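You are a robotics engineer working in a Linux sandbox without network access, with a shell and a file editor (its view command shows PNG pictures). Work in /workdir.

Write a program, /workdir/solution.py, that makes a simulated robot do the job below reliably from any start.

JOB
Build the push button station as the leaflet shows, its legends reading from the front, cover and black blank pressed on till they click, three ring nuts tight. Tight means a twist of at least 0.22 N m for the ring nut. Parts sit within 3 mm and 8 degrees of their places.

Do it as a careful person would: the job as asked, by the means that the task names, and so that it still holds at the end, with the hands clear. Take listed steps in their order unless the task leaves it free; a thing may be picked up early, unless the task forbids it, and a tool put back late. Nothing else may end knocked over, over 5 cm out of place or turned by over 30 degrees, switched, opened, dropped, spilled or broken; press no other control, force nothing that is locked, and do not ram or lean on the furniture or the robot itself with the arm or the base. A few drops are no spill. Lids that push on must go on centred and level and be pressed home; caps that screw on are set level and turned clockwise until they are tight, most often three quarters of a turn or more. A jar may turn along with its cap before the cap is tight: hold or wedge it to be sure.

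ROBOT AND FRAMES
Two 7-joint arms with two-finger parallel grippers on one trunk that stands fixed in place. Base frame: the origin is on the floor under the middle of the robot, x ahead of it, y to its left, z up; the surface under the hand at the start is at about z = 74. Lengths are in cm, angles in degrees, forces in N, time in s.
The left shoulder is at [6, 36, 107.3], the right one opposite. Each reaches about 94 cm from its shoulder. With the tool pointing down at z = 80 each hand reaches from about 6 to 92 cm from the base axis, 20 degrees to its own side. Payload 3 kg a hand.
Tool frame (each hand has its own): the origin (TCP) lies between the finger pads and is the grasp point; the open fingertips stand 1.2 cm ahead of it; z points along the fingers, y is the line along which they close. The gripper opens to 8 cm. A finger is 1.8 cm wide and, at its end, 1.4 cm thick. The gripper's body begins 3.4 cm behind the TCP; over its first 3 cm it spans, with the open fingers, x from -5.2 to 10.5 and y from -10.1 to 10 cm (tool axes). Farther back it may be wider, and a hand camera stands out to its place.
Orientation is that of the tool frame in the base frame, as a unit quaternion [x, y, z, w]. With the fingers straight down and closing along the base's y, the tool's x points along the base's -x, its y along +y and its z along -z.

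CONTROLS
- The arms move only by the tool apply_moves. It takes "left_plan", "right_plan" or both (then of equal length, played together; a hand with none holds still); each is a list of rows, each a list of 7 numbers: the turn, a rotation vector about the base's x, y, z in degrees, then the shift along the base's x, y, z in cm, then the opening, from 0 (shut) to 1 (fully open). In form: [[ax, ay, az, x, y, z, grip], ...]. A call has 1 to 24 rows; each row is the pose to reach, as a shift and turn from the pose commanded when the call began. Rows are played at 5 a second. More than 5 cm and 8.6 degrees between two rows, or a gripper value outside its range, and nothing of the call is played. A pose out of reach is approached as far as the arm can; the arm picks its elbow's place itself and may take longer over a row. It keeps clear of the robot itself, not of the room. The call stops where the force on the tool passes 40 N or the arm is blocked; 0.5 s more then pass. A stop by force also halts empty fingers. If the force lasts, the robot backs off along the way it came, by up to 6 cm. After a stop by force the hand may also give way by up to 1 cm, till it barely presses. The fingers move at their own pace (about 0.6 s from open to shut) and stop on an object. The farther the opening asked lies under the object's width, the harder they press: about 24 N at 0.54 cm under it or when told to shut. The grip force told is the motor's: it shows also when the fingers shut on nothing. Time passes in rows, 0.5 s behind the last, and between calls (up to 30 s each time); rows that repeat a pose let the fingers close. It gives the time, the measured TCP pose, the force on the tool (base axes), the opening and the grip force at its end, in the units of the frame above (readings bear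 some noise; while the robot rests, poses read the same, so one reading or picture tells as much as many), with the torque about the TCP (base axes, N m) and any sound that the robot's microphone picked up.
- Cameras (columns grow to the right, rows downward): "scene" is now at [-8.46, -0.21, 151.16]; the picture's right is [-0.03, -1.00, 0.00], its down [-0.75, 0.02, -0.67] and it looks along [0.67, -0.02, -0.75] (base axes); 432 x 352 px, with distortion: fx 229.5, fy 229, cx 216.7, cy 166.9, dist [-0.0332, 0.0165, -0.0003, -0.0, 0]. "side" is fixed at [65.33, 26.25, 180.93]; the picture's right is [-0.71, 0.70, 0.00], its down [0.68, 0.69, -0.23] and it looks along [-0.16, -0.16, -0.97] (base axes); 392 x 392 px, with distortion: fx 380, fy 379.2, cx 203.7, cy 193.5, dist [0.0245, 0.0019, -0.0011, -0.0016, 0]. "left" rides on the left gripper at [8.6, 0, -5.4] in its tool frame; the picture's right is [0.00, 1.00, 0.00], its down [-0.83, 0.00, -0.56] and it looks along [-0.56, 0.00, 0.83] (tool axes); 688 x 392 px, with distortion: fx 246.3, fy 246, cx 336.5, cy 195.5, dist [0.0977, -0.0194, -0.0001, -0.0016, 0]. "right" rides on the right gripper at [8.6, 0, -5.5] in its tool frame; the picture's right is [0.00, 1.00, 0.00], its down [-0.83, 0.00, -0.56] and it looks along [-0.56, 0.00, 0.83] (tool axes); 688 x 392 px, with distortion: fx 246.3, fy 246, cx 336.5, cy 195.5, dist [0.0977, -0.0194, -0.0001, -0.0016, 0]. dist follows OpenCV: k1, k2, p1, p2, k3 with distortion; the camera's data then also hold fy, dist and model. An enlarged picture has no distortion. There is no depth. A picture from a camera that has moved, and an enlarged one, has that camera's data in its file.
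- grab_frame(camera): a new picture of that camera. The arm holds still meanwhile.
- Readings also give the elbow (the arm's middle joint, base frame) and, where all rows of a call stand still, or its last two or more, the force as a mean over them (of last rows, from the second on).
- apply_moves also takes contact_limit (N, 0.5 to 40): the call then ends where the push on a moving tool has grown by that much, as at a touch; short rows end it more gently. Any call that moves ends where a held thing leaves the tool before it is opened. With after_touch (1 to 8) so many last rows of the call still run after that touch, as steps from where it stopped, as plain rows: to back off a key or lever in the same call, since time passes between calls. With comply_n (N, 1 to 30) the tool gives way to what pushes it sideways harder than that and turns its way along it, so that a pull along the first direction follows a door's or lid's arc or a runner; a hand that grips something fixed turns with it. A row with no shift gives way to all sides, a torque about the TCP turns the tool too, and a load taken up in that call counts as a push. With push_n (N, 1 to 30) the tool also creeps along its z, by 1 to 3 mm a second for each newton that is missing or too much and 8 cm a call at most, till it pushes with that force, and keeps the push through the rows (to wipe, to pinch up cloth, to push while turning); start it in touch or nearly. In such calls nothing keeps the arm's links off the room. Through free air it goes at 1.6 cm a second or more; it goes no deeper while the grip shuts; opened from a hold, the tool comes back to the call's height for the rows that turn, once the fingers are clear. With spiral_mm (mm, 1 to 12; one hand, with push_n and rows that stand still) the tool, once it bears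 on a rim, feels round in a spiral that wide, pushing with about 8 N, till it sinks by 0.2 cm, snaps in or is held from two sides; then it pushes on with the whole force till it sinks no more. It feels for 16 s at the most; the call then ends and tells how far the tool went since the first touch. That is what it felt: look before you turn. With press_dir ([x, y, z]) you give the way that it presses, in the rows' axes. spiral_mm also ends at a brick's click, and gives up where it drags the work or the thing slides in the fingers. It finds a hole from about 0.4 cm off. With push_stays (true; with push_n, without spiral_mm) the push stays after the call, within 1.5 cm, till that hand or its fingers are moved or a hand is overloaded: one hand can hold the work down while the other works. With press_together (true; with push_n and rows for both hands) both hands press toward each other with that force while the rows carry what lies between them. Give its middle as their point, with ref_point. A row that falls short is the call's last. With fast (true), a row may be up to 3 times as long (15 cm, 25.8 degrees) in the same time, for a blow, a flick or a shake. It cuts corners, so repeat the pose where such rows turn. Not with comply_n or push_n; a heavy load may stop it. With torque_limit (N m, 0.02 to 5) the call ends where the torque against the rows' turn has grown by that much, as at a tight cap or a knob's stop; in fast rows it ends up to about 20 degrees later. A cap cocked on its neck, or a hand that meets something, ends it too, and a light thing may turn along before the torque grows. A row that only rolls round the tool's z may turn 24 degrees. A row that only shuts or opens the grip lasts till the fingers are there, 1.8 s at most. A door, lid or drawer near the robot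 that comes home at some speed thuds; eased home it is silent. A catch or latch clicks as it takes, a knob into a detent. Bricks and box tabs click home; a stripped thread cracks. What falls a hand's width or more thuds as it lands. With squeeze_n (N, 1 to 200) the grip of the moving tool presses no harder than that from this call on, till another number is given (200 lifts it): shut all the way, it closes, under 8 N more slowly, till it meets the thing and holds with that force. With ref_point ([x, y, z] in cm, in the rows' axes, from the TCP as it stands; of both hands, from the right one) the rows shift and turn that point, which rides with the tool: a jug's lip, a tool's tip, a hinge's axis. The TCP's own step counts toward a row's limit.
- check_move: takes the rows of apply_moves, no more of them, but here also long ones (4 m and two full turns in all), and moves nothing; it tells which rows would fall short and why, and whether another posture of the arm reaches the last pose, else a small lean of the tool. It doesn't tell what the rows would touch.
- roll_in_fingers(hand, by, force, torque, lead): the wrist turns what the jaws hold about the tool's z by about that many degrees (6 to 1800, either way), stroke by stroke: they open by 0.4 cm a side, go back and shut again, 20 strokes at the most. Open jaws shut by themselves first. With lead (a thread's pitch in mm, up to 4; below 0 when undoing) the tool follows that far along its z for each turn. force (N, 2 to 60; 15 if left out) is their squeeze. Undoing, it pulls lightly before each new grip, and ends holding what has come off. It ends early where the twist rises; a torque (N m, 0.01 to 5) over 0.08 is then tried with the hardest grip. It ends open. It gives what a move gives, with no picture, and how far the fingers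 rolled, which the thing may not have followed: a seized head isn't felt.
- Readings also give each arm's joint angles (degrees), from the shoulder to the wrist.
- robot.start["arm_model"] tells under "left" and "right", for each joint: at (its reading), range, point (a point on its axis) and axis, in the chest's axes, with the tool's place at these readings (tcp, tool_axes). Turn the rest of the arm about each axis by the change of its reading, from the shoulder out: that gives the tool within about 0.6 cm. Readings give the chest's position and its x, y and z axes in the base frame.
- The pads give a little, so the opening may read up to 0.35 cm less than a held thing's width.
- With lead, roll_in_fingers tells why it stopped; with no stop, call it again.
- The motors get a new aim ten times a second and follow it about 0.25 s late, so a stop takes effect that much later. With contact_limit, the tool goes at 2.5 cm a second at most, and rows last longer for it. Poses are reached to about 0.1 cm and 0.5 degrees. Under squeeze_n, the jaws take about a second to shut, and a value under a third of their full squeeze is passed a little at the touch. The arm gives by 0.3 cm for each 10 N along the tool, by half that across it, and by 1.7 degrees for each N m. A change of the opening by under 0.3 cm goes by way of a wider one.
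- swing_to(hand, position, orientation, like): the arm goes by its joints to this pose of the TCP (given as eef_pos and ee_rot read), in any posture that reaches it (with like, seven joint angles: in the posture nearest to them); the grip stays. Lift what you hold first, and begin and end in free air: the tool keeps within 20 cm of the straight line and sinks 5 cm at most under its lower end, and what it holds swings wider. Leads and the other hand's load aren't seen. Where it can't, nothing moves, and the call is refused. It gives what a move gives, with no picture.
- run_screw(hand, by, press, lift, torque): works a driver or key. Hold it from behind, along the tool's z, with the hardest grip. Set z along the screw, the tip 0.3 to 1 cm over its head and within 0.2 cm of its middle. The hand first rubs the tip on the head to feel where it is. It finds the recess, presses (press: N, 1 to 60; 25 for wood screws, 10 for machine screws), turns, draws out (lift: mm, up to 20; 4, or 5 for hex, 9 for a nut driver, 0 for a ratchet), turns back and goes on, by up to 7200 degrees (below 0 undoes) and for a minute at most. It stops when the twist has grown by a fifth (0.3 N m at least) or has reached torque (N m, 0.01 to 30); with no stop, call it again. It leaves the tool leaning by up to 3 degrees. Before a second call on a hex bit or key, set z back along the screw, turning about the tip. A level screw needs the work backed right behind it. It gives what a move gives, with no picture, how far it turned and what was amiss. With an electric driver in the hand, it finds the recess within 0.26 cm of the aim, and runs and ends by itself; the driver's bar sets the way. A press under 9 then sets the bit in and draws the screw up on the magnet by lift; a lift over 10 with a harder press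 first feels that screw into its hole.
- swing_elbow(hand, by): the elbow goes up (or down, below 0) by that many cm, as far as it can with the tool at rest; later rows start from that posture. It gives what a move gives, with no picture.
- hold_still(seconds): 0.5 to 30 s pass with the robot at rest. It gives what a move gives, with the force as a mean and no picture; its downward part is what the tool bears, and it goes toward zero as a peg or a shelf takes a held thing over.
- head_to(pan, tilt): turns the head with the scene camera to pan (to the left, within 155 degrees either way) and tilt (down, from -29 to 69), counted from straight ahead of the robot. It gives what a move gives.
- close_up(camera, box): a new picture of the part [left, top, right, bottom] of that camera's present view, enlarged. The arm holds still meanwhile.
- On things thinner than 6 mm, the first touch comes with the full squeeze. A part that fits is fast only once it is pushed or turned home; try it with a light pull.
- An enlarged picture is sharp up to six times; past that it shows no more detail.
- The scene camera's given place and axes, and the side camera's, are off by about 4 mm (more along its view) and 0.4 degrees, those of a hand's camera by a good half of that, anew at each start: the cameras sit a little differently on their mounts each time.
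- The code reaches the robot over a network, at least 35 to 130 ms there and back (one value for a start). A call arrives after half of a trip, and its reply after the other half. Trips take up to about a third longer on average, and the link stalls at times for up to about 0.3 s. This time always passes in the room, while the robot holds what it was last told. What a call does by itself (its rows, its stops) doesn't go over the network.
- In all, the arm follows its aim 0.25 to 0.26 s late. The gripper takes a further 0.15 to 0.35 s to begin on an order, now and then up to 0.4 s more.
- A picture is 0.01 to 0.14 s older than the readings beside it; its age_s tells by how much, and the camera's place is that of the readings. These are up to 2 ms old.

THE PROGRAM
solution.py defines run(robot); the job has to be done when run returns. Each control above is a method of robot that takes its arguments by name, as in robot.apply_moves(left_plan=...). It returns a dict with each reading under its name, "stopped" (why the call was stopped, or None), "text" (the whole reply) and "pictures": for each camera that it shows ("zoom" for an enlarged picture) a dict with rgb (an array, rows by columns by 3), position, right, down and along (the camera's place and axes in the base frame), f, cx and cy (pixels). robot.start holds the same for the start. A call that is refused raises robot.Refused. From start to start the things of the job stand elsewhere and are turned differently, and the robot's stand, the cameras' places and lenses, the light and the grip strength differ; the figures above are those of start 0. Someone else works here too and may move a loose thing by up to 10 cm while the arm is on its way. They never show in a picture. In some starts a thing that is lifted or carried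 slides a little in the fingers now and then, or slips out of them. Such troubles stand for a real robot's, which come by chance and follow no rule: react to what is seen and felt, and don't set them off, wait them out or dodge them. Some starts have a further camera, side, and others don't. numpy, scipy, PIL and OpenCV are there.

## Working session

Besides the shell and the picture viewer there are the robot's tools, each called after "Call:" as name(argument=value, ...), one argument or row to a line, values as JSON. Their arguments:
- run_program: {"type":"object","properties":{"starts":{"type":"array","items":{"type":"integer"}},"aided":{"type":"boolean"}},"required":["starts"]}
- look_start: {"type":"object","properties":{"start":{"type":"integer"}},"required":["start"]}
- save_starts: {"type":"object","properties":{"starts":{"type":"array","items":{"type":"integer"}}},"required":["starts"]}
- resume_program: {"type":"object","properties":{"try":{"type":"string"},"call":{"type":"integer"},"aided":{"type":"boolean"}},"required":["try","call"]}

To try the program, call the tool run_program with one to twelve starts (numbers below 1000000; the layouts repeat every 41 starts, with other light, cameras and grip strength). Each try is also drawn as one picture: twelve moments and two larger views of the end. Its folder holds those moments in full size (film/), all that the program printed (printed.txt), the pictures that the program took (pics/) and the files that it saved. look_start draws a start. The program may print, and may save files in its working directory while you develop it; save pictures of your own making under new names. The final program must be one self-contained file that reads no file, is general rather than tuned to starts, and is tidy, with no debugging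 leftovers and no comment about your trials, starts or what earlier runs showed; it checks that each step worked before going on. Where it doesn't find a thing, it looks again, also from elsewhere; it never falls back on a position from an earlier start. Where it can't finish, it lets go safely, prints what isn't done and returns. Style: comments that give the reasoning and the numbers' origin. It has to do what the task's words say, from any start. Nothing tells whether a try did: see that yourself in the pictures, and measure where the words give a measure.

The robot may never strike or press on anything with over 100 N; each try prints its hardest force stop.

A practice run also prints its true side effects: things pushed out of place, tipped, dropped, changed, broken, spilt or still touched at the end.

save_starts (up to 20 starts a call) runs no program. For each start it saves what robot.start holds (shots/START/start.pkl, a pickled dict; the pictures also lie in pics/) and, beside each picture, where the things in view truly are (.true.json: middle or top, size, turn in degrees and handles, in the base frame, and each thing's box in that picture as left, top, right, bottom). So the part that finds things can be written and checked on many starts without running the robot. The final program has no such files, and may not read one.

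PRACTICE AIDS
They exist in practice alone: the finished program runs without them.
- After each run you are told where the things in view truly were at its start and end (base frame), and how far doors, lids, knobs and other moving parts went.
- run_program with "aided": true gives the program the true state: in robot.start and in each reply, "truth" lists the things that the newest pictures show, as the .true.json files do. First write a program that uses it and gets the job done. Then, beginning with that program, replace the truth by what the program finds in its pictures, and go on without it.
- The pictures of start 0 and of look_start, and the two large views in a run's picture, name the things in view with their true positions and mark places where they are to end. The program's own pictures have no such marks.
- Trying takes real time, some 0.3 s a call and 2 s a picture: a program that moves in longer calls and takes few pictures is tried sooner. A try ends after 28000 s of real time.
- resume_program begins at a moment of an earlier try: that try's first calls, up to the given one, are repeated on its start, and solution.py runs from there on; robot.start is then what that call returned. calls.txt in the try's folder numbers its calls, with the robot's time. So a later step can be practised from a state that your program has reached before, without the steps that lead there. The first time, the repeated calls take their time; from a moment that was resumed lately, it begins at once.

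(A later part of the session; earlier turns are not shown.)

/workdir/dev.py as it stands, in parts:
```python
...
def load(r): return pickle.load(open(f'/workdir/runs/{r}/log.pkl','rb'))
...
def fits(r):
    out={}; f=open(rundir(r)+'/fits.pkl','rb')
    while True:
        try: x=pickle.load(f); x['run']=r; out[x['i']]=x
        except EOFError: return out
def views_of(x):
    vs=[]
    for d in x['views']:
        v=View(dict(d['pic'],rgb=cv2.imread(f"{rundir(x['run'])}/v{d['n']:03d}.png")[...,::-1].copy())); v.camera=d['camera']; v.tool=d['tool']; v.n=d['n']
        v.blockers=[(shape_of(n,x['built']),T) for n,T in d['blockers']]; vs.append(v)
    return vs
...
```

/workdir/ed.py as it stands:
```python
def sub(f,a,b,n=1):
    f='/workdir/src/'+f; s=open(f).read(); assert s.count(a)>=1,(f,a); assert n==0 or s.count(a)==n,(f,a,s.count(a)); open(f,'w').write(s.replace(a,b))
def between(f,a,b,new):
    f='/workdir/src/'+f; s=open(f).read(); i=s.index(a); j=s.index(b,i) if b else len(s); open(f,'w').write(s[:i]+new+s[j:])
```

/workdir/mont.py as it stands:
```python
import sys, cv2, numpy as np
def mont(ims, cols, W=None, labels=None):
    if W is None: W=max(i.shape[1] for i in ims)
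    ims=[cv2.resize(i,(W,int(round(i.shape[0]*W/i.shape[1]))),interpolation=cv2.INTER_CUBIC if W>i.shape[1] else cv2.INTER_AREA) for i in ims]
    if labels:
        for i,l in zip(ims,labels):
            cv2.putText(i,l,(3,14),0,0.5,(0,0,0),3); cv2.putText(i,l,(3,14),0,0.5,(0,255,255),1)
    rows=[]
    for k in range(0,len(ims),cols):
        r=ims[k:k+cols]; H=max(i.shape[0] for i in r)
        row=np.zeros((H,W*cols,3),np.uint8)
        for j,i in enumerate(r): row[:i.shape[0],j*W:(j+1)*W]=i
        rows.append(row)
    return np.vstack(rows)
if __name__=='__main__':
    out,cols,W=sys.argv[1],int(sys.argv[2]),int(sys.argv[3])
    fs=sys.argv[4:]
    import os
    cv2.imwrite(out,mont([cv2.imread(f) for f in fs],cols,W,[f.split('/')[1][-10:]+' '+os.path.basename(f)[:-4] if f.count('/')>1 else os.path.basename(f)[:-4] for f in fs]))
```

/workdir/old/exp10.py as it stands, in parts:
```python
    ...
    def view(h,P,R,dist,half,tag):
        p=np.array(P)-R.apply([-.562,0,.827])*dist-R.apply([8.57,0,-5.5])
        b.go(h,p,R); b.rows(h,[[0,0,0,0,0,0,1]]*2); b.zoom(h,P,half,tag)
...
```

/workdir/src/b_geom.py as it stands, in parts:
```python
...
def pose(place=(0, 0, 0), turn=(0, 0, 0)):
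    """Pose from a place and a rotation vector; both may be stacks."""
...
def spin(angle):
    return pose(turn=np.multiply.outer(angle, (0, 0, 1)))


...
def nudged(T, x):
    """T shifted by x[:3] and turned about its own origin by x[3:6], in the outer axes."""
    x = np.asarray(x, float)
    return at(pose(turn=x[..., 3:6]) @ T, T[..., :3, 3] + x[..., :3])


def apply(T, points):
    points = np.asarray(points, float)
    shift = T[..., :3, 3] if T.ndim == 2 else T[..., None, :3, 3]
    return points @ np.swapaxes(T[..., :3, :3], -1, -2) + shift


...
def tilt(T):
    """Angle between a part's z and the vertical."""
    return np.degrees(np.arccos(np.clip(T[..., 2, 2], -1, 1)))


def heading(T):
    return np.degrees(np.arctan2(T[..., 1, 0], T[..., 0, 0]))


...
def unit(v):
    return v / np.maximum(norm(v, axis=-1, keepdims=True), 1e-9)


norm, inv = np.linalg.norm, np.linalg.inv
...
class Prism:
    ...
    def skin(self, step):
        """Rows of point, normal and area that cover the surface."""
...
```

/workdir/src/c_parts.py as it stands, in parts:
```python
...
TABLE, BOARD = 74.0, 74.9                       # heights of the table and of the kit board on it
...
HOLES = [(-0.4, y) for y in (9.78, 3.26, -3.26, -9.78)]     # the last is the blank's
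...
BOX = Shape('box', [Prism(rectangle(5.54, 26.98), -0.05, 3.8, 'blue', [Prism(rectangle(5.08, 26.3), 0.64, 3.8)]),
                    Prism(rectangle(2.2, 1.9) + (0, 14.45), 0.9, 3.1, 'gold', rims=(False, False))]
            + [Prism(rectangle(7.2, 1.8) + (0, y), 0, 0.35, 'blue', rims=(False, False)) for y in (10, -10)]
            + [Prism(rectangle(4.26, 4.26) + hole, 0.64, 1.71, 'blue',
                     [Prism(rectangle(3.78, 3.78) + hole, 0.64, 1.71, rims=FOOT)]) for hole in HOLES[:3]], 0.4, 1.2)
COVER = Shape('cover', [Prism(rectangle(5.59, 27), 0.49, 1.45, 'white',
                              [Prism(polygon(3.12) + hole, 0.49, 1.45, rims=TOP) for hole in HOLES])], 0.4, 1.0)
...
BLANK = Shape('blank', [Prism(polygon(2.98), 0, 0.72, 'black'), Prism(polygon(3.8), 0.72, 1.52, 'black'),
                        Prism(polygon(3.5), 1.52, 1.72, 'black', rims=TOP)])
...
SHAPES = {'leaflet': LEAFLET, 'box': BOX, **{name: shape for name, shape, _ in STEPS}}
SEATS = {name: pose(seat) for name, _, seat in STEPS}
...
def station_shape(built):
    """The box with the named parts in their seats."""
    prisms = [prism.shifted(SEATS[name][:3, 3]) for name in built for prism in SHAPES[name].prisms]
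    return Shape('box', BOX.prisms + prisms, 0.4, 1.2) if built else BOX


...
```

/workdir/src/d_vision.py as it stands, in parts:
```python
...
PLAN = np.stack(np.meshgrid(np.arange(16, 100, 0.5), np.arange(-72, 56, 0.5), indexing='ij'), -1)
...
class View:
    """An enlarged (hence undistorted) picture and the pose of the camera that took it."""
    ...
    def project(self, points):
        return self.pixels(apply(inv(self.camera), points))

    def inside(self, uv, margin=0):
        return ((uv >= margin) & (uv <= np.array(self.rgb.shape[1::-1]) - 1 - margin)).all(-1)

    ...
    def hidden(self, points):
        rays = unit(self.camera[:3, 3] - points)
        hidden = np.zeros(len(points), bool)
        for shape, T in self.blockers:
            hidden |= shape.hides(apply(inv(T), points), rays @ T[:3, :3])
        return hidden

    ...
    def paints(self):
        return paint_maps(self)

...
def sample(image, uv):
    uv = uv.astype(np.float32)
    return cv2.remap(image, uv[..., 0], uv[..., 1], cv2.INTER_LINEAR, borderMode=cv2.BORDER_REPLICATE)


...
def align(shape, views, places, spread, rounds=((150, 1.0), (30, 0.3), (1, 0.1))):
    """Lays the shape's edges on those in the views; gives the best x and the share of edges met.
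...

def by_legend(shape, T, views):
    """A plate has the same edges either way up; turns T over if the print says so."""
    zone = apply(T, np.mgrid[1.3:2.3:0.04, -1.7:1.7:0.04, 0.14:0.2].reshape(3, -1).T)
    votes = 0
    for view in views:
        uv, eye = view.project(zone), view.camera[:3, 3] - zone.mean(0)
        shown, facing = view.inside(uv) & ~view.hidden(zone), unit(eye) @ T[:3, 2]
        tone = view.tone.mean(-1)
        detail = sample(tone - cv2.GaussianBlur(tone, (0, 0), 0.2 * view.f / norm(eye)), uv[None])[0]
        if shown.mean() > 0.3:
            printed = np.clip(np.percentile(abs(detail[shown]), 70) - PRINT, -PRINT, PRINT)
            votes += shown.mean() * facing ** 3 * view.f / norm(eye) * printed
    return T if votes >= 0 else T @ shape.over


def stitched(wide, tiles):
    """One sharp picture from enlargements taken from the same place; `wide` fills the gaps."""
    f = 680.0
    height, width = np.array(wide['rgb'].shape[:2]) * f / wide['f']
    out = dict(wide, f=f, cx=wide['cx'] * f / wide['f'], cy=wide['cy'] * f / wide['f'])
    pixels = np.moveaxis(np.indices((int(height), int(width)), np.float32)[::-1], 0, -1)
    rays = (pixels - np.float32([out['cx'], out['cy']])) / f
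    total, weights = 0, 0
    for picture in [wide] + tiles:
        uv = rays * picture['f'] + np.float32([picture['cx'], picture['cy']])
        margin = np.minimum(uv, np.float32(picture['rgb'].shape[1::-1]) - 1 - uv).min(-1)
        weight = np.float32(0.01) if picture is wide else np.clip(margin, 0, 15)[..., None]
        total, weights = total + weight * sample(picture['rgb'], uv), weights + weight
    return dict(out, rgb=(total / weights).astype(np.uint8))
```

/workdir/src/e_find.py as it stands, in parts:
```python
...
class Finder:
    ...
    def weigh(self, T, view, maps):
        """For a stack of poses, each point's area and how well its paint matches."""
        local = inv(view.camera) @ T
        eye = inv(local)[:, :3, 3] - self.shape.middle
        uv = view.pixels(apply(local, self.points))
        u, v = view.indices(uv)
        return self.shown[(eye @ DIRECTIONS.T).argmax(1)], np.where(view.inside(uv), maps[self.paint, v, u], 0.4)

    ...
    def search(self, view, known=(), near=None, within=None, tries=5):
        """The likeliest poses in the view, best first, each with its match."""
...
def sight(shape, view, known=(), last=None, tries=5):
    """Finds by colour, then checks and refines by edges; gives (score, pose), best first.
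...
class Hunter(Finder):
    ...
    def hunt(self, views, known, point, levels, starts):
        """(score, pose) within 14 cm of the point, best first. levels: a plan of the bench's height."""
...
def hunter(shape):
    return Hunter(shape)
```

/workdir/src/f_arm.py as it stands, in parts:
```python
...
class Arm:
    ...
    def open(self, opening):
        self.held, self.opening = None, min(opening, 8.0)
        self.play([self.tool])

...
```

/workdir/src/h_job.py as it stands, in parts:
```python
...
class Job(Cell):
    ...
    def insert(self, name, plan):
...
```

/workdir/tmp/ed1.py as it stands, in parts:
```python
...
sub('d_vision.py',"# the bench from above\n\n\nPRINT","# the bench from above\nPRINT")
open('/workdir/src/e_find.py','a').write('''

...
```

Call:
run_program(
  starts=[82,83,84,85,86,87],
  aided=true,
)

```text
start 82: the program ran to its end; ended at 833 s after 496 calls; force stops 0; side effects: none; picture: runs/034_start82/film.png
truly, at the start (base frame, cm): white button operator middle [72.9, 17.4, 77.8], turned -37.0 degrees; white legend plate middle [44.0, -28.0, 75.9], turned -90.0 degrees; green button operator middle [59.9, 38.2, 75.9], turned 148.0 degrees; green legend plate middle [44.0, -35.0, 75.9], turned -90.0 degrees; red button operator middle [72.6, 1.3, 77.4], turned 103.0 degrees; red legend plate middle [44.0, -21.0, 75.9], turned -90.0 degrees; station cover middle [64.8, -3.0, 76.5], turned -90.0 degrees; ring nut middle [55.0, -22.5, 75.4], turned -90.0 degrees; ring nut middle [60.4, -25.2, 75.4], turned -172.0 degrees; ring nut middle [53.7, -28.5, 75.4], turned -166.0 degrees; black hole blank middle [63.1, 17.6, 75.7], turned 47.0 degrees; station box middle [53.0, -2.0, 76.8], turned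 -90.0 degrees; green kit board middle [54.0, -3.0, 75.0], turned -90.0 degrees; leaflet middle [92.4, 0.6, 87.3], turned -107.0 degrees
truly, at the end (base frame, cm): white button operator middle [52.7, 6.8, 79.0], turned -91.0 degrees; white legend plate middle [53.3, 6.8, 79.9], turned -91.0 degrees; green button operator middle [52.6, 0.3, 79.0], turned 90.0 degrees; green legend plate middle [53.3, 0.3, 79.9], turned -91.0 degrees; red button operator middle [52.7, -6.3, 79.0], turned 90.0 degrees; red legend plate middle [53.2, -6.2, 79.9], turned -90.0 degrees; station cover middle [53.0, -3.0, 79.1], turned -90.0 degrees; ring nut middle [52.6, 0.3, 80.6], turned -147.0 degrees; ring nut middle [52.7, 6.8, 80.6], turned 79.0 degrees; ring nut middle [52.7, -6.3, 80.6], turned 169.0 degrees; black hole blank middle [52.6, -12.7, 79.9], turned 126.0 degrees
The station is built.

start 83: the program ran to its end; ended at 809 s after 451 calls; force stops 0; side effects: none; picture: runs/034_start83/film.png
truly, at the start (base frame, cm): white button operator middle [51.5, 36.5, 77.4], turned -93.0 degrees; white legend plate middle [39.0, -28.0, 75.9], turned -90.0 degrees; green button operator middle [48.7, 20.3, 78.3], turned -69.0 degrees; green legend plate middle [39.0, -35.0, 75.9], turned -90.0 degrees; red button operator middle [38.0, 17.2, 78.3], turned -69.0 degrees; red legend plate middle [39.0, -21.0, 75.9], turned -90.0 degrees; station cover middle [59.8, -3.0, 76.5], turned -90.0 degrees; ring nut middle [50.4, -24.1, 75.4], turned 81.0 degrees; ring nut middle [56.8, -27.6, 75.4], turned 158.0 degrees; ring nut middle [50.0, -34.9, 75.4], turned -90.0 degrees; black hole blank middle [61.9, 18.1, 75.7], turned -52.0 degrees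; station box middle [48.0, -2.0, 76.8], turned -90.0 degrees; green kit board middle [49.0, -3.0, 75.0], turned -90.0 degrees
truly, at the end (base frame, cm): white button operator middle [47.6, 6.8, 79.0], turned -92.0 degrees; white legend plate middle [48.2, 6.8, 79.9], turned -90.0 degrees; green button operator middle [47.6, 0.3, 79.0], turned -91.0 degrees; green legend plate middle [48.2, 0.3, 79.9], turned -90.0 degrees; red button operator middle [47.6, -6.2, 79.0], turned -92.0 degrees; red legend plate middle [48.1, -6.2, 79.9], turned -90.0 degrees; station cover middle [48.0, -3.0, 79.1], turned -90.0 degrees; ring nut middle [47.6, 6.8, 80.6], turned 77.0 degrees; ring nut middle [47.6, 0.3, 80.6], turned 169.0 degrees; ring nut middle [47.6, -6.2, 80.6], turned -57.0 degrees; black hole blank middle [47.6, -12.7, 79.9], turned 19.0 degrees; orange relay middle [56.9, -82.2, 77.7], turned -90.0 degrees; blue work shirt middle [61.7, -52.7, 78.4]
The station is built.

start 84: the program ran to its end; ended at 805 s after 448 calls; force stops 0; side effects: none; picture: runs/034_start84/film.png
truly, at the start (base frame, cm): white button operator middle [34.0, -9.3, 78.3], turned 158.0 degrees; white legend plate middle [39.0, -33.0, 75.9], turned -90.0 degrees; green button operator middle [37.5, 14.3, 78.3], turned 52.0 degrees; green legend plate middle [39.0, -40.0, 75.9], turned -90.0 degrees; red button operator middle [54.6, 25.1, 78.3], turned -167.0 degrees; red legend plate middle [39.0, -26.0, 75.9], turned -90.0 degrees; station cover middle [59.8, -8.0, 76.5], turned -90.0 degrees; ring nut middle [50.0, -27.5, 75.4], turned -90.0 degrees; ring nut middle [55.0, -33.7, 75.4], turned -90.0 degrees; ring nut middle [48.7, -41.1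, 75.4], turned -166.0 degrees; black hole blank middle [58.7, 12.4, 75.7], turned -7.0 degrees; leaflet middle [85.4, -11.5, 87.3], turned -84.0 degrees; station box middle [48.0, -7.0, 76.8], turned -90.0 degrees; green kit board middle [49.0, -8.0, 75.0], turned -90.0 degrees; blue work shirt middle [61.7, -57.7, 78.4]
truly, at the end (base frame, cm): white button operator middle [47.6, 1.8, 79.0], turned -91.0 degrees; white legend plate middle [48.2, 1.8, 79.9], turned -90.0 degrees; green button operator middle [47.6, -4.7, 79.0], turned -2.0 degrees; green legend plate middle [48.2, -4.7, 79.9], turned -90.0 degrees; red button operator middle [47.5, -11.1, 79.0], turned 180.0 degrees; red legend plate middle [48.1, -11.1, 79.9], turned -90.0 degrees; station cover middle [48.0, -7.9, 79.1], turned -90.0 degrees; ring nut middle [47.6, -4.7, 80.6], turned -147.0 degrees; ring nut middle [47.6, 1.8, 80.6], turned -102.0 degrees; ring nut middle [47.5, -11.1, 80.6], turned -146.0 degrees; black hole blank middle [47.5, -17.7, 79.9], turned 83.0 degrees; blue work shirt middle [61.7, -57.7, 78.4]
The station is built.

start 85: the program ran to its end; ended at 908 s after 433 calls; force stops 0; side effects: none; picture: runs/034_start85/film.png
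truly, at the start (base frame, cm): white button operator middle [38.1, 13.8, 78.3], turned 2.0 degrees; white legend plate middle [44.0, -28.0, 75.9], turned -90.0 degrees; green button operator middle [74.9, 19.6, 77.4], turned 3.0 degrees; green legend plate middle [44.0, -35.0, 75.9], turned -90.0 degrees; red button operator middle [75.8, 29.7, 77.4], turned 145.0 degrees; red legend plate middle [44.0, -21.0, 75.9], turned -90.0 degrees; station cover middle [64.8, -3.0, 76.5], turned -90.0 degrees; ring nut middle [55.0, -22.5, 75.4], turned -90.0 degrees; ring nut middle [60.0, -28.7, 75.4], turned -90.0 degrees; ring nut middle [55.0, -34.9, 75.4], turned -90.0 degrees; black hole blank middle [65.0, 17.0, 75.7], turned -90.0 degrees; station box middle [53.0, -2.0, 76.8], turned -90.0 degrees; green kit board middle [54.0, -3.0, 75.0], turned -90.0 degrees; leaflet middle [91.7, -7.6, 87.3], turned -87.0 degrees; blue work shirt middle [66.7, -52.7, 78.4]
truly, at the end (base frame, cm): white button operator middle [52.6, 6.8, 78.9], turned -90.0 degrees; white legend plate middle [44.0, -28.0, 75.9], turned -90.0 degrees; green button operator middle [52.7, 0.2, 78.9], turned 0.0 degrees; green legend plate middle [44.0, -35.0, 75.9], turned -90.0 degrees; red button operator middle [52.6, -6.3, 78.9], turned 90.0 degrees; red legend plate middle [44.0, -21.0, 75.9], turned -90.0 degrees; station cover middle [53.1, -9.6, 79.1], turned -90.0 degrees; ring nut middle [55.0, -22.5, 75.4], turned -90.0 degrees; ring nut middle [60.0, -28.7, 75.4], turned -90.0 degrees; ring nut middle [55.0, -34.9, 75.4], turned -90.0 degrees; black hole blank middle [65.0, 17.0, 75.7], turned -90.0 degrees
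Setback: the cover slipped out of the fingers
Setback: the cover has not clicked home
Setback: the cover has not clicked home
Setback: the cover has not clicked home
Setback: the cover has not clicked home
Setback: the cover has not clicked home
Setback: the cover has not clicked home
Setback: the cover has not clicked home
Setback: the cover has not clicked home
Setback: the cover has not clicked home
Setback: the cover has not clicked home
Setback: the cover has not clicked home
Setback: the cover has not clicked home
Gave up: the cover has not clicked home
Not done: white plate, green plate, red plate, white nut, green nut, red nut, blank, the click of each catch

start 86: the program ran to its end; ended at 814 s after 465 calls; force stops 0; side effects: none; picture: runs/034_start86/film.png
truly, at the start (base frame, cm): white button operator middle [41.9, 25.6, 78.3], turned 163.0 degrees; white legend plate middle [44.0, -23.0, 75.9], turned -90.0 degrees; green button operator middle [39.0, 33.7, 78.3], turned -31.0 degrees; green legend plate middle [44.0, -30.0, 75.9], turned -90.0 degrees; red button operator middle [56.4, 25.3, 78.3], turned 151.0 degrees; red legend plate middle [44.0, -16.0, 75.9], turned -90.0 degrees; station cover middle [64.8, 2.0, 76.5], turned -90.0 degrees; ring nut middle [53.8, -15.9, 75.4], turned 14.0 degrees; ring nut middle [60.0, -23.7, 75.4], turned -90.0 degrees; ring nut middle [55.0, -29.9, 75.4], turned -90.0 degrees; black hole blank middle [63.2, 20.1, 75.7], turned -4.0 degrees; station box middle [53.0, 3.0, 76.8], turned -90.0 degrees; green kit board middle [54.0, 2.0, 75.0], turned -90.0 degrees
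truly, at the end (base frame, cm): white button operator middle [52.5, 11.8, 79.0], turned 178.0 degrees; white legend plate middle [53.2, 11.8, 79.9], turned -90.0 degrees; green button operator middle [52.6, 5.3, 79.0], turned -90.0 degrees; green legend plate middle [53.2, 5.3, 79.9], turned -89.0 degrees; red button operator middle [52.5, -1.2, 79.0], turned 89.0 degrees; red legend plate middle [53.1, -1.2, 79.9], turned -90.0 degrees; station cover middle [53.0, 2.0, 79.1], turned -90.0 degrees; ring nut middle [52.5, -1.2, 80.6], turned -101.0 degrees; ring nut middle [52.6, 5.3, 80.6], turned -101.0 degrees; ring nut middle [52.5, 11.8, 80.6], turned 80.0 degrees; black hole blank middle [52.6, -7.7, 79.9], turned 99.0 degrees; orange relay middle [61.9, -77.2, 77.7], turned -90.0 degrees
The station is built.

start 87: the program ran to its end; ended at 832 s after 469 calls; force stops 0; side effects: none; picture: runs/034_start87/film.png
truly, at the start (base frame, cm): white button operator middle [35.8, 10.7, 77.4], turned -94.0 degrees; white legend plate middle [44.0, -23.0, 75.9], turned -90.0 degrees; green button operator middle [39.3, 35.6, 78.3], turned -164.0 degrees; green legend plate middle [44.0, -30.0, 75.9], turned -90.0 degrees; red button operator middle [48.4, 24.9, 78.3], turned -90.0 degrees; red legend plate middle [44.0, -16.0, 75.9], turned -90.0 degrees; station cover middle [65.4, -0.1, 76.5], turned 80.0 degrees; ring nut middle [55.0, -17.5, 75.4], turned -90.0 degrees; ring nut middle [60.0, -23.7, 75.4], turned -90.0 degrees; ring nut middle [55.0, -29.9, 75.4], turned -90.0 degrees; black hole blank middle [66.4, 20.5, 75.7], turned -136.0 degrees; station box middle [53.0, 3.0, 76.8], turned -90.0 degrees; green kit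 board middle [54.0, 2.0, 75.0], turned -90.0 degrees
truly, at the end (base frame, cm): white button operator middle [52.6, 11.8, 79.0], turned -2.0 degrees; white legend plate middle [53.2, 11.8, 79.9], turned -90.0 degrees; green button operator middle [52.6, 5.3, 79.0], turned 178.0 degrees; green legend plate middle [53.2, 5.3, 79.9], turned -90.0 degrees; red button operator middle [52.5, -1.2, 79.0], turned -91.0 degrees; red legend plate middle [53.2, -1.2, 79.9], turned -89.0 degrees; station cover middle [53.0, 2.0, 79.1], turned -90.0 degrees; ring nut middle [52.6, 5.3, 80.6], turned -147.0 degrees; ring nut middle [52.5, -1.2, 80.6], turned -146.0 degrees; ring nut middle [52.6, 11.8, 80.6], turned -56.0 degrees; black hole blank middle [52.6, -7.7, 79.9], turned -68.0 degrees; orange relay middle [61.9, -77.2, 77.7], turned -90.0 degrees
The station is built.
```

```bash
cd /workdir && ls runs/034_start85 runs/034_start85/pics | head -70; head -c 1500 runs/034_start85/calls.txt
```

```text
runs/034_start85:
calls.txt
film
film.png
pics
printed.txt
solution.py

runs/034_start85/pics:
000_left.json
000_left.png
000_right.json
000_right.png
000_scene.json
000_scene.png
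000_side.json
000_side.png
006_zoom.json
006_zoom.png
007_zoom.json
007_zoom.png
008_zoom.json
008_zoom.png
009_zoom.json
009_zoom.png
015_zoom.json
015_zoom.png
018_zoom.json
018_zoom.png
022_zoom.json
022_zoom.png
026_zoom.json
026_zoom.png
033_zoom.json
033_zoom.png
036_zoom.json
036_zoom.png
040_zoom.json
040_zoom.png
043_zoom.json
043_zoom.png
047_zoom.json
047_zoom.png
051_zoom.json
051_zoom.png
062_zoom.json
062_zoom.png
078_zoom.json
078_zoom.png
085_zoom.json
085_zoom.png
088_zoom.json
088_zoom.png
100_zoom.json
100_zoom.png
115_zoom.json
115_zoom.png
119_zoom.json
119_zoom.png
122_zoom.json
122_zoom.png
134_zoom.json
134_zoom.png
143_zoom.json
143_zoom.png
150_zoom.json
150_zoom.png
154_zoom.json
154_zoom.png
166_zoom.json
1 3.4 s apply_moves
2 8.0 s apply_moves
3 9.2 s head_to
4 10.3 s hold_still
5 10.4 s close_up
6 10.5 s close_up
7 10.6 s close_up
8 10.7 s close_up
9 21.5 s check_move
10 26.9 s apply_moves
11 27.7 s apply_moves
12 27.8 s close_up
13 28.5 s check_move
14 31.9 s apply_moves
15 32.0 s close_up
16 32.3 s check_move
17 36.5 s apply_moves
18 36.6 s close_up
19 36.9 s check_move
20 40.3 s apply_moves
21 40.5 s close_up
22 46.3 s apply_moves
23 47.5 s apply_moves
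24 47.6 s check_move
25 53.0 s apply_moves
26 53.1 s close_up
27 53.6 s check_move
28 56.3 s apply_moves
29 56.4 s close_up
30 56.6 s check_move
31 60.0 s apply_moves
32 60.1 s close_up
33 60.4 s check_move
34 64.6 s apply_moves
35 64.7 s close_up
36 65.2 s check_move
37 68.6 s apply_moves
38 68.7 s close_up
39 69.6 s check_move
40 73.6 s apply_moves
41 73.7 s close_up
42 74.9 s apply_moves
43 77.3 s apply_moves
44 78.3 s apply_moves
45 79.3 s apply_moves
46 80.5 s apply_moves
47 82.1 s apply_moves
48 82.3 s check_move
49 87.2 s apply_moves
50 87.3 s close_up
51 88.5 s apply_moves
52 91.5 s apply_moves
53 92.5 s apply_moves
54 93.5 s apply_moves
55 94.5 s apply_moves
56 95.5 s apply_moves
57 96.5 s apply_moves
58 98.5 s apply_moves
59 100.3 s apply_moves
60 101.8 s apply_moves
61 103.4 s apply_moves
62 104.8 s apply_moves
63 105.0 s close_up
64 110.7 s apply_moves
65 112.3 s apply_moves
66 112.4 s check_move
67 117.6 s apply_moves
68 117.8 s close_up
69 118.6 s check_move
70 122.5 s apply_moves
71 122.5 s close_up
72 123.8 
```

View /workdir/runs/034_start85/film.png

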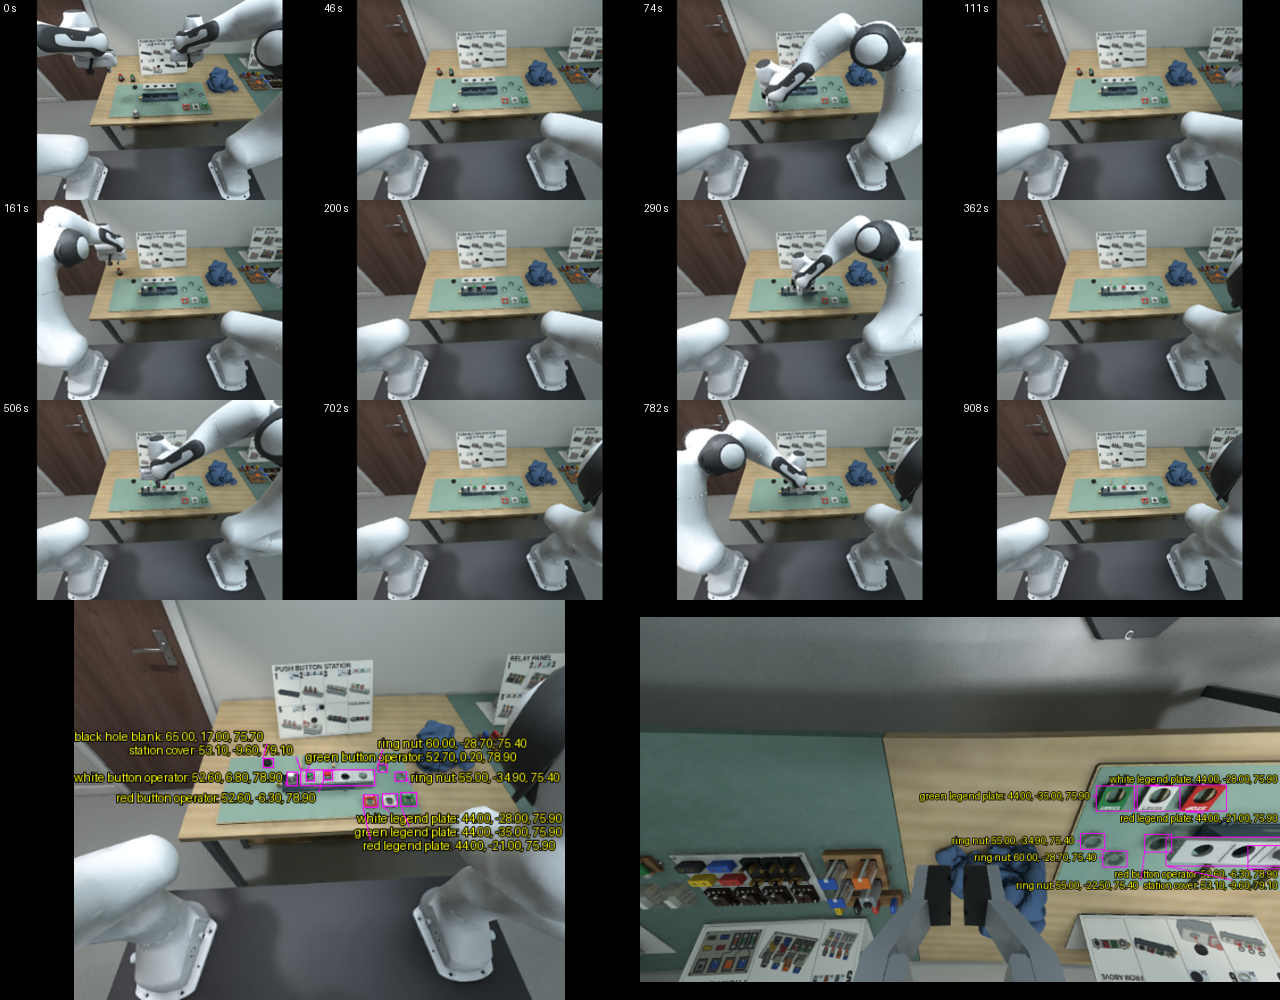

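```bash
cd /workdir && ls runs/034_start85/pics/*.png | xargs -n1 basename | tr '\n' ' '; echo; grep -n close_up runs/034_start85/calls.txt | awk '{printf "%s@%s ", $1, $2}' | cut -c1-1200; cat pics.py
```

```text
000_left.png 000_right.png 000_scene.png 000_side.png 006_zoom.png 007_zoom.png 008_zoom.png 009_zoom.png 015_zoom.png 018_zoom.png 022_zoom.png 026_zoom.png 033_zoom.png 036_zoom.png 040_zoom.png 043_zoom.png 047_zoom.png 051_zoom.png 062_zoom.png 078_zoom.png 085_zoom.png 088_zoom.png 100_zoom.png 115_zoom.png 119_zoom.png 122_zoom.png 134_zoom.png 143_zoom.png 150_zoom.png 154_zoom.png 166_zoom.png 169_zoom.png 173_zoom.png 176_zoom.png 180_zoom.png 189_zoom.png 204_zoom.png 229_zoom.png 252_zoom.png 276_zoom.png 301_zoom.png 324_zoom.png 348_zoom.png 371_zoom.png 394_zoom.png 418_zoom.png 443_zoom.png 466_zoom.png 
5:5@10.4 6:6@10.5 7:7@10.6 8:8@10.7 12:12@27.8 15:15@32.0 18:18@36.6 21:21@40.5 26:26@53.1 29:29@56.4 32:32@60.1 35:35@64.7 38:38@68.7 41:41@73.7 50:50@87.3 63:63@105.0 68:68@117.8 71:71@122.5 81:81@139.2 94:94@156.7 97:97@161.0 100:100@164.4 110:110@181.8 118:118@194.1 124:124@208.1 127:127@212.8 138:138@228.4 141:141@234.7 144:144@239.8 147:147@245.5 150:150@263.6 158:158@274.0 172:172@300.6 194:194@350.4 214:214@403.9 236:236@454.6 259:259@506.4 281:281@556.7 303:303@608.0 325:325@658.6 346:346@708.7 369:369@760.7 393:393@813.4 415:415@863.9 
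import cv2,numpy as np,sys
a=[]
for x in sys.argv[1:]:
    if 'start' in x: r=x; continue
    im=cv2.resize(cv2.imread(f'/workdir/runs/{r}/v{int(x):03d}.png'),(600,342),interpolation=cv2.INTER_AREA); cv2.putText(im,r[4:]+' v'+x,(5,18),0,.55,(255,0,255),1,cv2.LINE_AA); a.append(im)
if len(a)%2: a.append(a[0]*0)
cv2.imwrite('/workdir/tmp/m.png',np.vstack([np.hstack(a[k:k+2]) for k in range(0,len(a),2)]))
```

```bash
cd /workdir && cat > zp.py <<'EOF'
import cv2,numpy as np,sys
a=[]
for x in sys.argv[1:]:
    if 'start' in x: r=x; continue
    im=cv2.resize(cv2.imread(f'/workdir/runs/{r}/pics/{int(x):03d}_zoom.png'),(600,342),interpolation=cv2.INTER_AREA); cv2.putText(im,r[4:]+' p'+x,(5,18),0,.55,(255,0,255),1,cv2.LINE_AA); a.append(im)
if len(a)%2: a.append(a[0]*0)
cv2.imwrite('/workdir/tmp/m.png',np.vstack([np.hstack(a[k:k+2]) for k in range(0,len(a),2)]))
EOF
./py zp.py 034_start85 154 166 169 173 176 180 189 204
```

```text
(no output)
```

View /workdir/tmp/m.png

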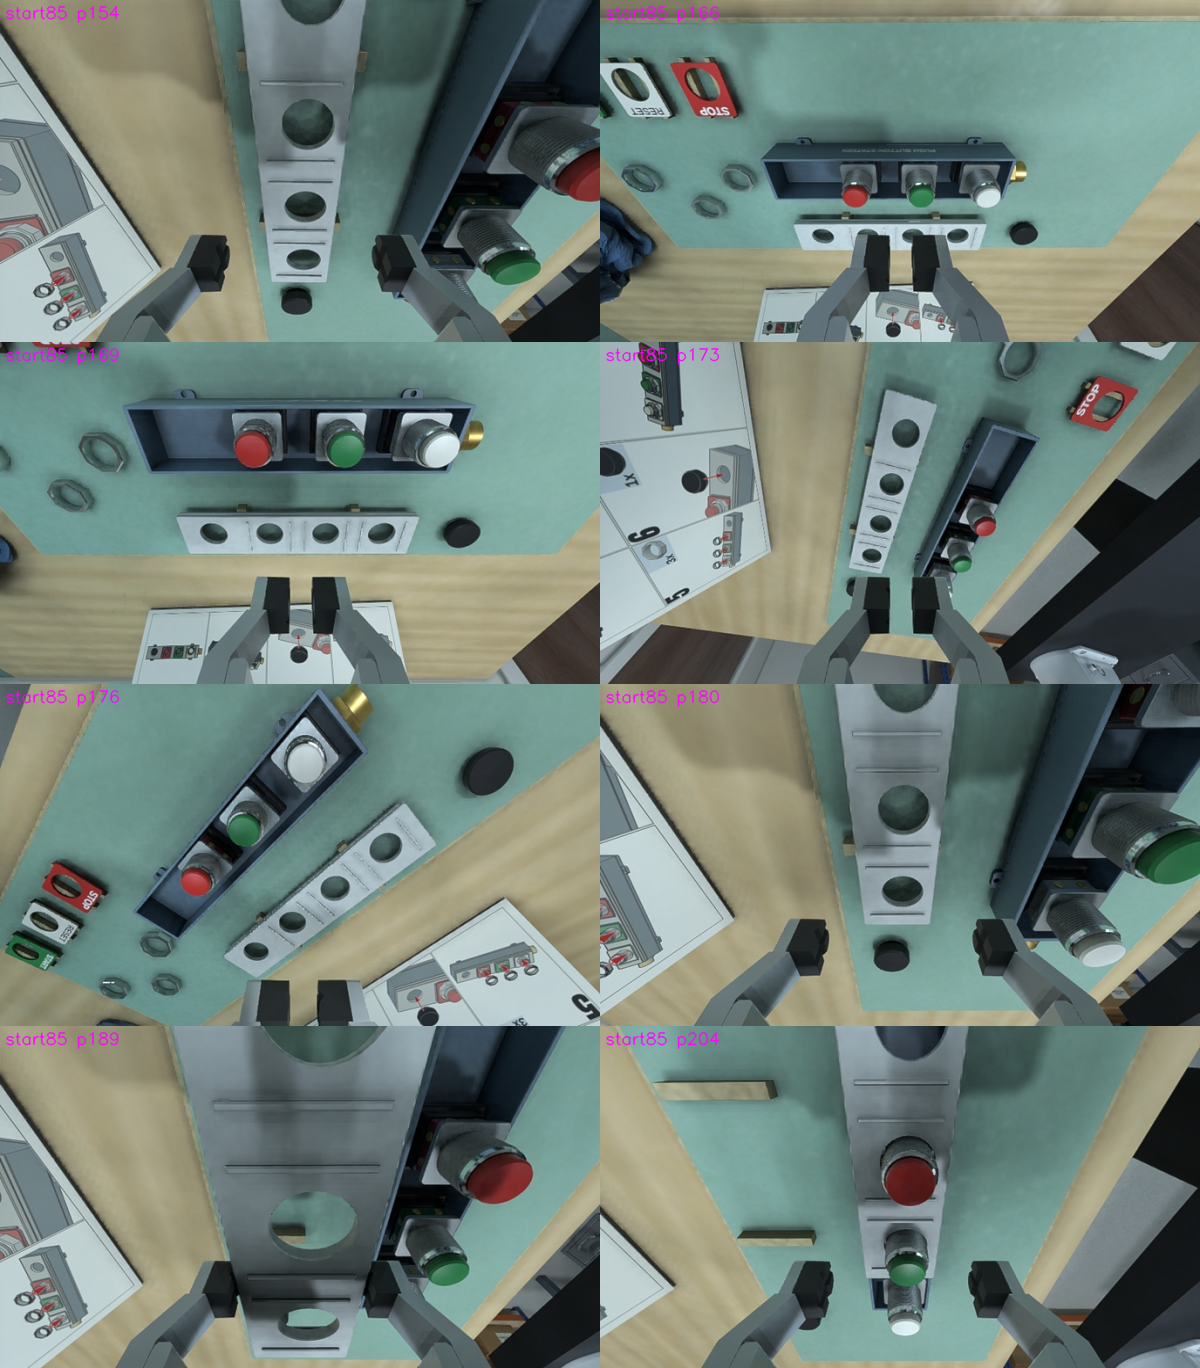

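```bash
cd /workdir && cat dev.py; cat runs/034_start85/pics/169_zoom.json | head -c 900; cat py
```

```text
import sys,pickle,cv2,numpy as np,time,glob
sys.path.insert(0,'/workdir')
from mont import mont
src='\n'.join(open(f).read() for f in sorted(glob.glob('/workdir/src/[a-y]_*.py')))
exec(compile(src,'sol','exec'),globals())
np.set_printoptions(precision=3,suppress=True,linewidth=170)
def draw(view,items,scale=1):
    im=cv2.resize(view.rgb[...,::-1].copy(),None,fx=scale,fy=scale,interpolation=cv2.INTER_CUBIC)
    for sh,T in items:
        for u in (view.project(apply(T,visible_edges(sh,T,view)[:,:3]))+.5)*scale-.5:
            cv2.circle(im,(int(round(u[0]*16)),int(round(u[1]*16))),12,(255,0,255),-1,cv2.LINE_AA,4)
    return im
def rundir(r): return r if r.startswith('/') else sorted(glob.glob(f'/workdir/runs/{r}*'))[0] if not __import__('os').path.isdir(f'/workdir/runs/{r}') else f'/workdir/runs/{r}'
def load(r): return pickle.load(open(f'/workdir/runs/{r}/log.pkl','rb'))
def shape_of(n,built=()):
    return fingers(n[1]) if isinstance(n,tuple) else station_shape(built) if n=='station' else SHAPES[n]
def fits(r):
    out={}; f=open(rundir(r)+'/fits.pkl','rb')
    while True:
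        try: x=pickle.load(f); x['run']=r; out[x['i']]=x
        except EOFError: return out
def views_of(x):
    vs=[]
    for d in x['views']:
        v=View(dict(d['pic'],rgb=cv2.imread(f"{rundir(x['run'])}/v{d['n']:03d}.png")[...,::-1].copy())); v.camera=d['camera']; v.tool=d['tool']; v.n=d['n']
        v.blockers=[(shape_of(n,x['built']),T) for n,T in d['blockers']]; vs.append(v)
    return vs
def survey_of(L):
    wide=dict(L[0][1]); wide.pop('dist',None)
    return View(stitched(wide,[l[1] for l in L if l[0]=='tile']))
PAL=dict(board=(90,130,90),wood=(90,130,160),red=(0,0,255),green=(0,255,0),gold=(0,220,255),blue=(255,80,0),black=(0,0,0),white=(255,255,255),metal=(255,0,255))
def classes(v):
    m=np.stack([v.paints[k]*(.9 if k=='metal' else 1) for k in PAL]+[np.full(v.rgb.shape[:2],.4)])
    return np.array(list(PAL.values())+[(255,255,0)],np.uint8)[m.argmax(0)]
{"position": [47.34, -2.96, 97.18], "right": [-0.0008, 1.0, 0.0004], "down": [0.8243, 0.0004, 0.5661], "along": [0.5661, 0.0009, -0.8243], "f": 256.0, "cx": 340.3, "cy": 193.7, "age_s": 0.025}#!/bin/bash
cd /workdir; OMP_NUM_THREADS=1 OPENBLAS_NUM_THREADS=1 PYTHONPATH=$PYTHONPATH:/workdir timeout ${TMO:-560} python3 "$@"
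```

```bash
cd /workdir && cat > tmp/a.py <<'EOF'
from dev import *
import json
def pv(r,n):
    p=json.load(open(f'/workdir/runs/{r}/pics/{n:03d}_zoom.json')); p['rgb']=cv2.imread(f'/workdir/runs/{r}/pics/{n:03d}_zoom.png')[...,::-1].copy(); return View(p)
r='034_start85'; vs=[pv(r,n) for n in (169,173,176)]
built=('white operator','green operator','red operator'); st=station_shape(built); box=pose((53,-3,BOARD))
def places(x,view): return nudged(box,(x[0],x[1],0,0,0,x[2])), view.given@pose(x[3:6],x[6:])
x,q=align(st,vs,places,(0.3,0.3,0.5,0.25,0.25,0.45,0.3,0.3,0.3)); print(x,q)
for v in vs: v.camera=v.given@pose(x[3:6],x[6:])
box=places(x,vs[0])[0]
known=[(BOX,box)]+[(SHAPES[n],box@SEATS[n]) for n in built]+[(BLANK,pose((65,17,BOARD)))]
for v in vs: v.blockers=known
last=pose((64.8,-3,BOARD))
print('sight',[(round(s,2),T[:3,3],round(heading(T)),round(tilt(T))) for s,T in sight(COVER,vs[0],known,last)])
levels=np.full(PLAN.shape[:2],BOARD)
h=hunter(COVER)
starts=[pose((64.8,-3+d,BOARD+.8))@spin(a) for d in (0,6.52,-6.52) for a in (0,180)]
for s,T in h.hunt(vs,known,np.array([64.8,-3,BOARD+3]),levels,starts):
    maps=[h.maps(v,known) for v in vs]
    area,fit=np.concatenate([h.weigh(T[None],v,m) for v,m in zip(vs,maps)],axis=1)
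    print(round(s,2),T[:3,3],round(heading(T)),round(tilt(T)),'paint',round((area*fit).sum()/area.sum(),2))
EOF
./py tmp/a.py
```

```text
[ 0.02  -0.021  0.092 -0.152  0.066 -0.041  0.125 -0.191  0.006] 0.6693083108715804
sight [(np.float64(0.8), array([64.523, -3.12 , 75.633]), 0, 0), (np.float64(0.8), array([64.526, -3.121, 75.629]), 0, 0), (np.float64(0.48), array([64.524, -9.616, 75.667]), 0, 0)]
0.7 [64.457 -3.115 75.679] 0 0 paint 0.97
0.68 [64.463 -3.115 75.679] 0 0 paint 0.97
0.67 [64.453 -3.114 75.686] 0 0 paint 0.97
0.67 [64.454 -3.116 75.685] 0 0 paint 0.97
0.66 [64.459 -3.116 75.686] 0 0 paint 0.97
0.65 [64.458 -3.118 75.685] 0 0 paint 0.97
0.61 [64.437  3.394 75.7  ] 0 0 paint 0.83
0.61 [64.442  3.392 75.696] 0 0 paint 0.83
0.45 [64.459 -3.096 75.68 ] -180 0 paint 0.89
0.39 [64.471 -9.627 75.705] 0 0 paint 0.68
0.34 [64.451  4.523 75.688] -180 0 paint 0.5
0.33 [64.462 -5.959 75.696] -180 0 paint 0.75
0.29 [64.472 -9.064 75.704] -180 0 paint 0.76
```

```bash
cd /workdir && cat > tmp/p.py <<'EOF'
import sys; sys.path.insert(0,'/workdir')
from ed import *
s=open('/workdir/src/d_vision.py').read()
i=s.index('def by_legend'); j=s.index('def stitched')
legend=s[i:j]; open('/workdir/src/d_vision.py','w').write(s[:i]+s[j:])
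open('/workdir/src/e_find.py','a').write('\n\n'+legend+'''def by_ends(shape, T, views):
    """The cover's holes repeat, so most of its edges also fit one hole along; shifts T if the colours say so."""
    shifted = [T] + [T @ pose((0, side * (HOLES[0][1] - HOLES[1][1]), 0)) for side in (1, -1)]
    votes = np.array([10.0, 0, 0])      # in cm^2 as seen; the stretch that one hole takes up has 29
    for view in views:
        white = np.maximum(2 * hunter(shape).maps(view, view.blockers)[0] - 1, 0)
        evidence = white - view.paints['ground'] - view.paints['blue']
        for k, U in enumerate(shifted):
            points = apply(U, shape.skin[:, :3])
            uv, facing = view.project(points), (unit(view.camera[:3, 3] - points) @ U[:3, :3] * shape.skin[:, 3:6]).sum(1)
            area = shape.skin[:, 6] * np.maximum(facing, 0) * (view.inside(uv) & ~view.hidden(points))
            votes[k] += area @ sample(evidence, uv[None])[0]
    by_ends.votes = votes
    return shifted[votes.argmax()]


def resolved(shape, T, views):
    """T, or the pose with much the same edges that the views speak for."""
    test = {'plate': by_legend, 'cover': by_ends}.get(shape.kind)
    return test(shape, T, views) if test else T
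''')
EOF
./py tmp/p.py && cat > tmp/b.py <<'EOF'
from dev import *
import os,re
rows=[]
for d in sorted(glob.glob('/workdir/runs/0[23]*_start*')):
    if not os.path.exists(d+'/fits.pkl') or int(d.split('/')[-1][:3])<26: continue
    r=d.split('/')[-1]; F=fits(r); log=open(d+'/log.txt').read()
    who={}
    last=None
    for l in log.splitlines():
        m=re.search(r'\] (GRIP|SITS|LOCATE|INSERT|FASTEN|PUT_DOWN|HUNT) ',l)
        if m: last=m[1]
        m=re.search(r'(fit|sight|hunt)#(\d+) (best_fit )?cover.*? err \[(.*?)\]',l)
        if m: who[int(m[2])]=(last,m[1],np.array(m[4].split(),float))
    for i,(w,k,err) in who.items():
        x=F[i]
        if w in('INSERT',) or x['R'] is None or x['views'][0]['tool'] is None: continue
        try: vs=views_of(x)
        except Exception: continue
        T=x['R']; by_ends(COVER,T,vs); v=by_ends.votes-(10,0,0)
        rows.append((v[0]-v[1:].max(),r,i,w,k,len(vs),v.round(0),norm(err).round(1),round(tilt(T))))
rows.sort(key=lambda r:r[0])
print(len(rows))
for r in rows[:25]: print(round(r[0],1),*r[1:])
for w in ('GRIP','SITS','LOCATE','HUNT'):
    a=[r[0] for r in rows if r[3]==w and r[7]<1]; print(w,len(a),np.percentile(a,[0,10,50,100]).round(0) if a else '')
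EOF
./py tmp/b.py
```

```text
221
-39.1 031_start18 81 HUNT sight 1 [42. 81. 13.] 6.5 1
-5.4 031_start8 114 HUNT sight 1 [-59. -54. -62.] 9.5 2
0.6 031_start18 73 HUNT sight 1 [-12. -25. -13.] 4.2 5
1.5 031_start18 79 GRIP fit 4 [98. 56. 96.] 3.1 130
2.1 031_start18 77 HUNT hunt 3 [90. 52. 88.] 3.1 130
5.2 026_start9 66 SITS fit 1 [36. 21. 30.] 0.2 0
5.5 028_start14 59 SITS fit 1 [36. 20. 31.] 0.2 0
5.9 031_start47 92 SITS fit 1 [40. 20. 34.] 0.2 0
5.9 028_start16 81 SITS fit 1 [48. 29. 42.] 0.2 0
6.1 033_start55 59 SITS fit 1 [38. 21. 32.] 0.2 0
6.3 026_start2 58 SITS fit 1 [47. 28. 41.] 0.2 0
6.7 030_start16 65 SITS fit 1 [50. 30. 43.] 0.2 0
7.3 028_start11 60 SITS fit 1 [35. 19. 28.] 0.2 0
7.4 028_start17 118 SITS fit 1 [46. 27. 38.] 0.1 0
7.6 028_start19 80 SITS fit 1 [40. 22. 32.] 0.2 0
7.6 030_start11 66 SITS fit 1 [38. 21. 30.] 0.2 0
7.7 031_start18 94 SITS fit 1 [47. 27. 39.] 0.1 1
7.8 026_start3 67 SITS fit 1 [42. 21. 34.] 0.2 0
7.8 028_start15 64 SITS fit 1 [32. 16. 25.] 0.2 0
7.9 026_start10 61 SITS fit 1 [46. 25. 38.] 0.2 0
8.0 026_start11 59 SITS fit 1 [35. 20. 27.] 0.2 0
8.3 033_start6 69 SITS fit 1 [30. 15. 22.] 0.2 0
8.4 026_start0 59 SITS fit 1 [39. 21. 31.] 0.2 0
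8.7 033_start49 99 SITS fit 1 [37. 20. 29.] 0.2 0
9.0 031_start11 77 SITS fit 1 [39. 21. 30.] 0.2 0
GRIP 63 [ 24.  49.  56. 136.]
SITS 32 [ 5.  6.  8. 18.]
LOCATE 35 [27. 35. 37. 44.]
HUNT 76 [ 16.  32.  60. 118.]
```

```bash
cd /workdir && sed -i 's/votes = np.array(\[10.0, 0, 0\]) /votes = np.array([3.0, 0, 0]) /' src/e_find.py && cat > tmp/a2.py <<'EOF'
exec(open('/workdir/tmp/a.py').read().split("print('sight'")[0])
for d in (0,6.52,-6.52):
    for k in (1,3):
        T=by_ends(COVER,pose((64.5,-3.1+d,BOARD+.8)),vs[:k]); print(d,k,by_ends.votes,T[:3,3])
for n,T in ((180,pose((64.5,3.4,BOARD+.8))),(204,box@SEATS['cover'])):
    v=pv(r,n); v.camera=v.given@pose(x[3:6],x[6:]); v.blockers=known
    R=by_ends(COVER,T,[v]); print(n,by_ends.votes,R[:3,3])
# legends at the seat
import os,re
rows=[]
for d in sorted(glob.glob('/workdir/runs/0[23]*_start*')):
    if not os.path.exists(d+'/fits.pkl') or int(d.split('/')[-1][:3])<26: continue
    r=d.split('/')[-1]; F=fits(r); last=None
    for l in open(d+'/log.txt'):
        m=re.search(r'\] (GRIP|SITS|LOCATE|INSERT|FASTEN|PUT_DOWN|HUNT) ',l)
        if m: last=m[1]
        m=re.search(r'fit#(\d+) best_fit \w+ plate',l)
        if m and last=='SITS':
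            y=F[int(m[1])]; T=y['R']; rows.append((by_legend(SHAPES[y['shape']],T,views_of(y)) is T,r,m[1],y['shape']))
print(len(rows),[r for r in rows if not r[0]])
EOF
./py tmp/a2.py
```

```text
[ 0.02  -0.021  0.092 -0.152  0.066 -0.041  0.125 -0.191  0.006] 0.6693083108715804
0 1 [92.087 50.595 48.672] [64.5 -3.1 75.7]
0 3 [287.298 173.21  166.32 ] [64.5 -3.1 75.7]
6.52 1 [53.595 16.026 89.087] [64.5 -3.1 75.7]
6.52 3 [176.21   71.443 284.298] [64.5 -3.1 75.7]
-6.52 1 [51.672 89.087 15.804] [64.5 -3.1 75.7]
-6.52 3 [169.32  284.298  78.847] [64.5 -3.1 75.7]
180 [49.268 26.312 57.319] [64.5  -3.12 75.7 ]
204 [23.001  3.505 26.949] [53.03  -9.541 78.3  ]
95 []
```

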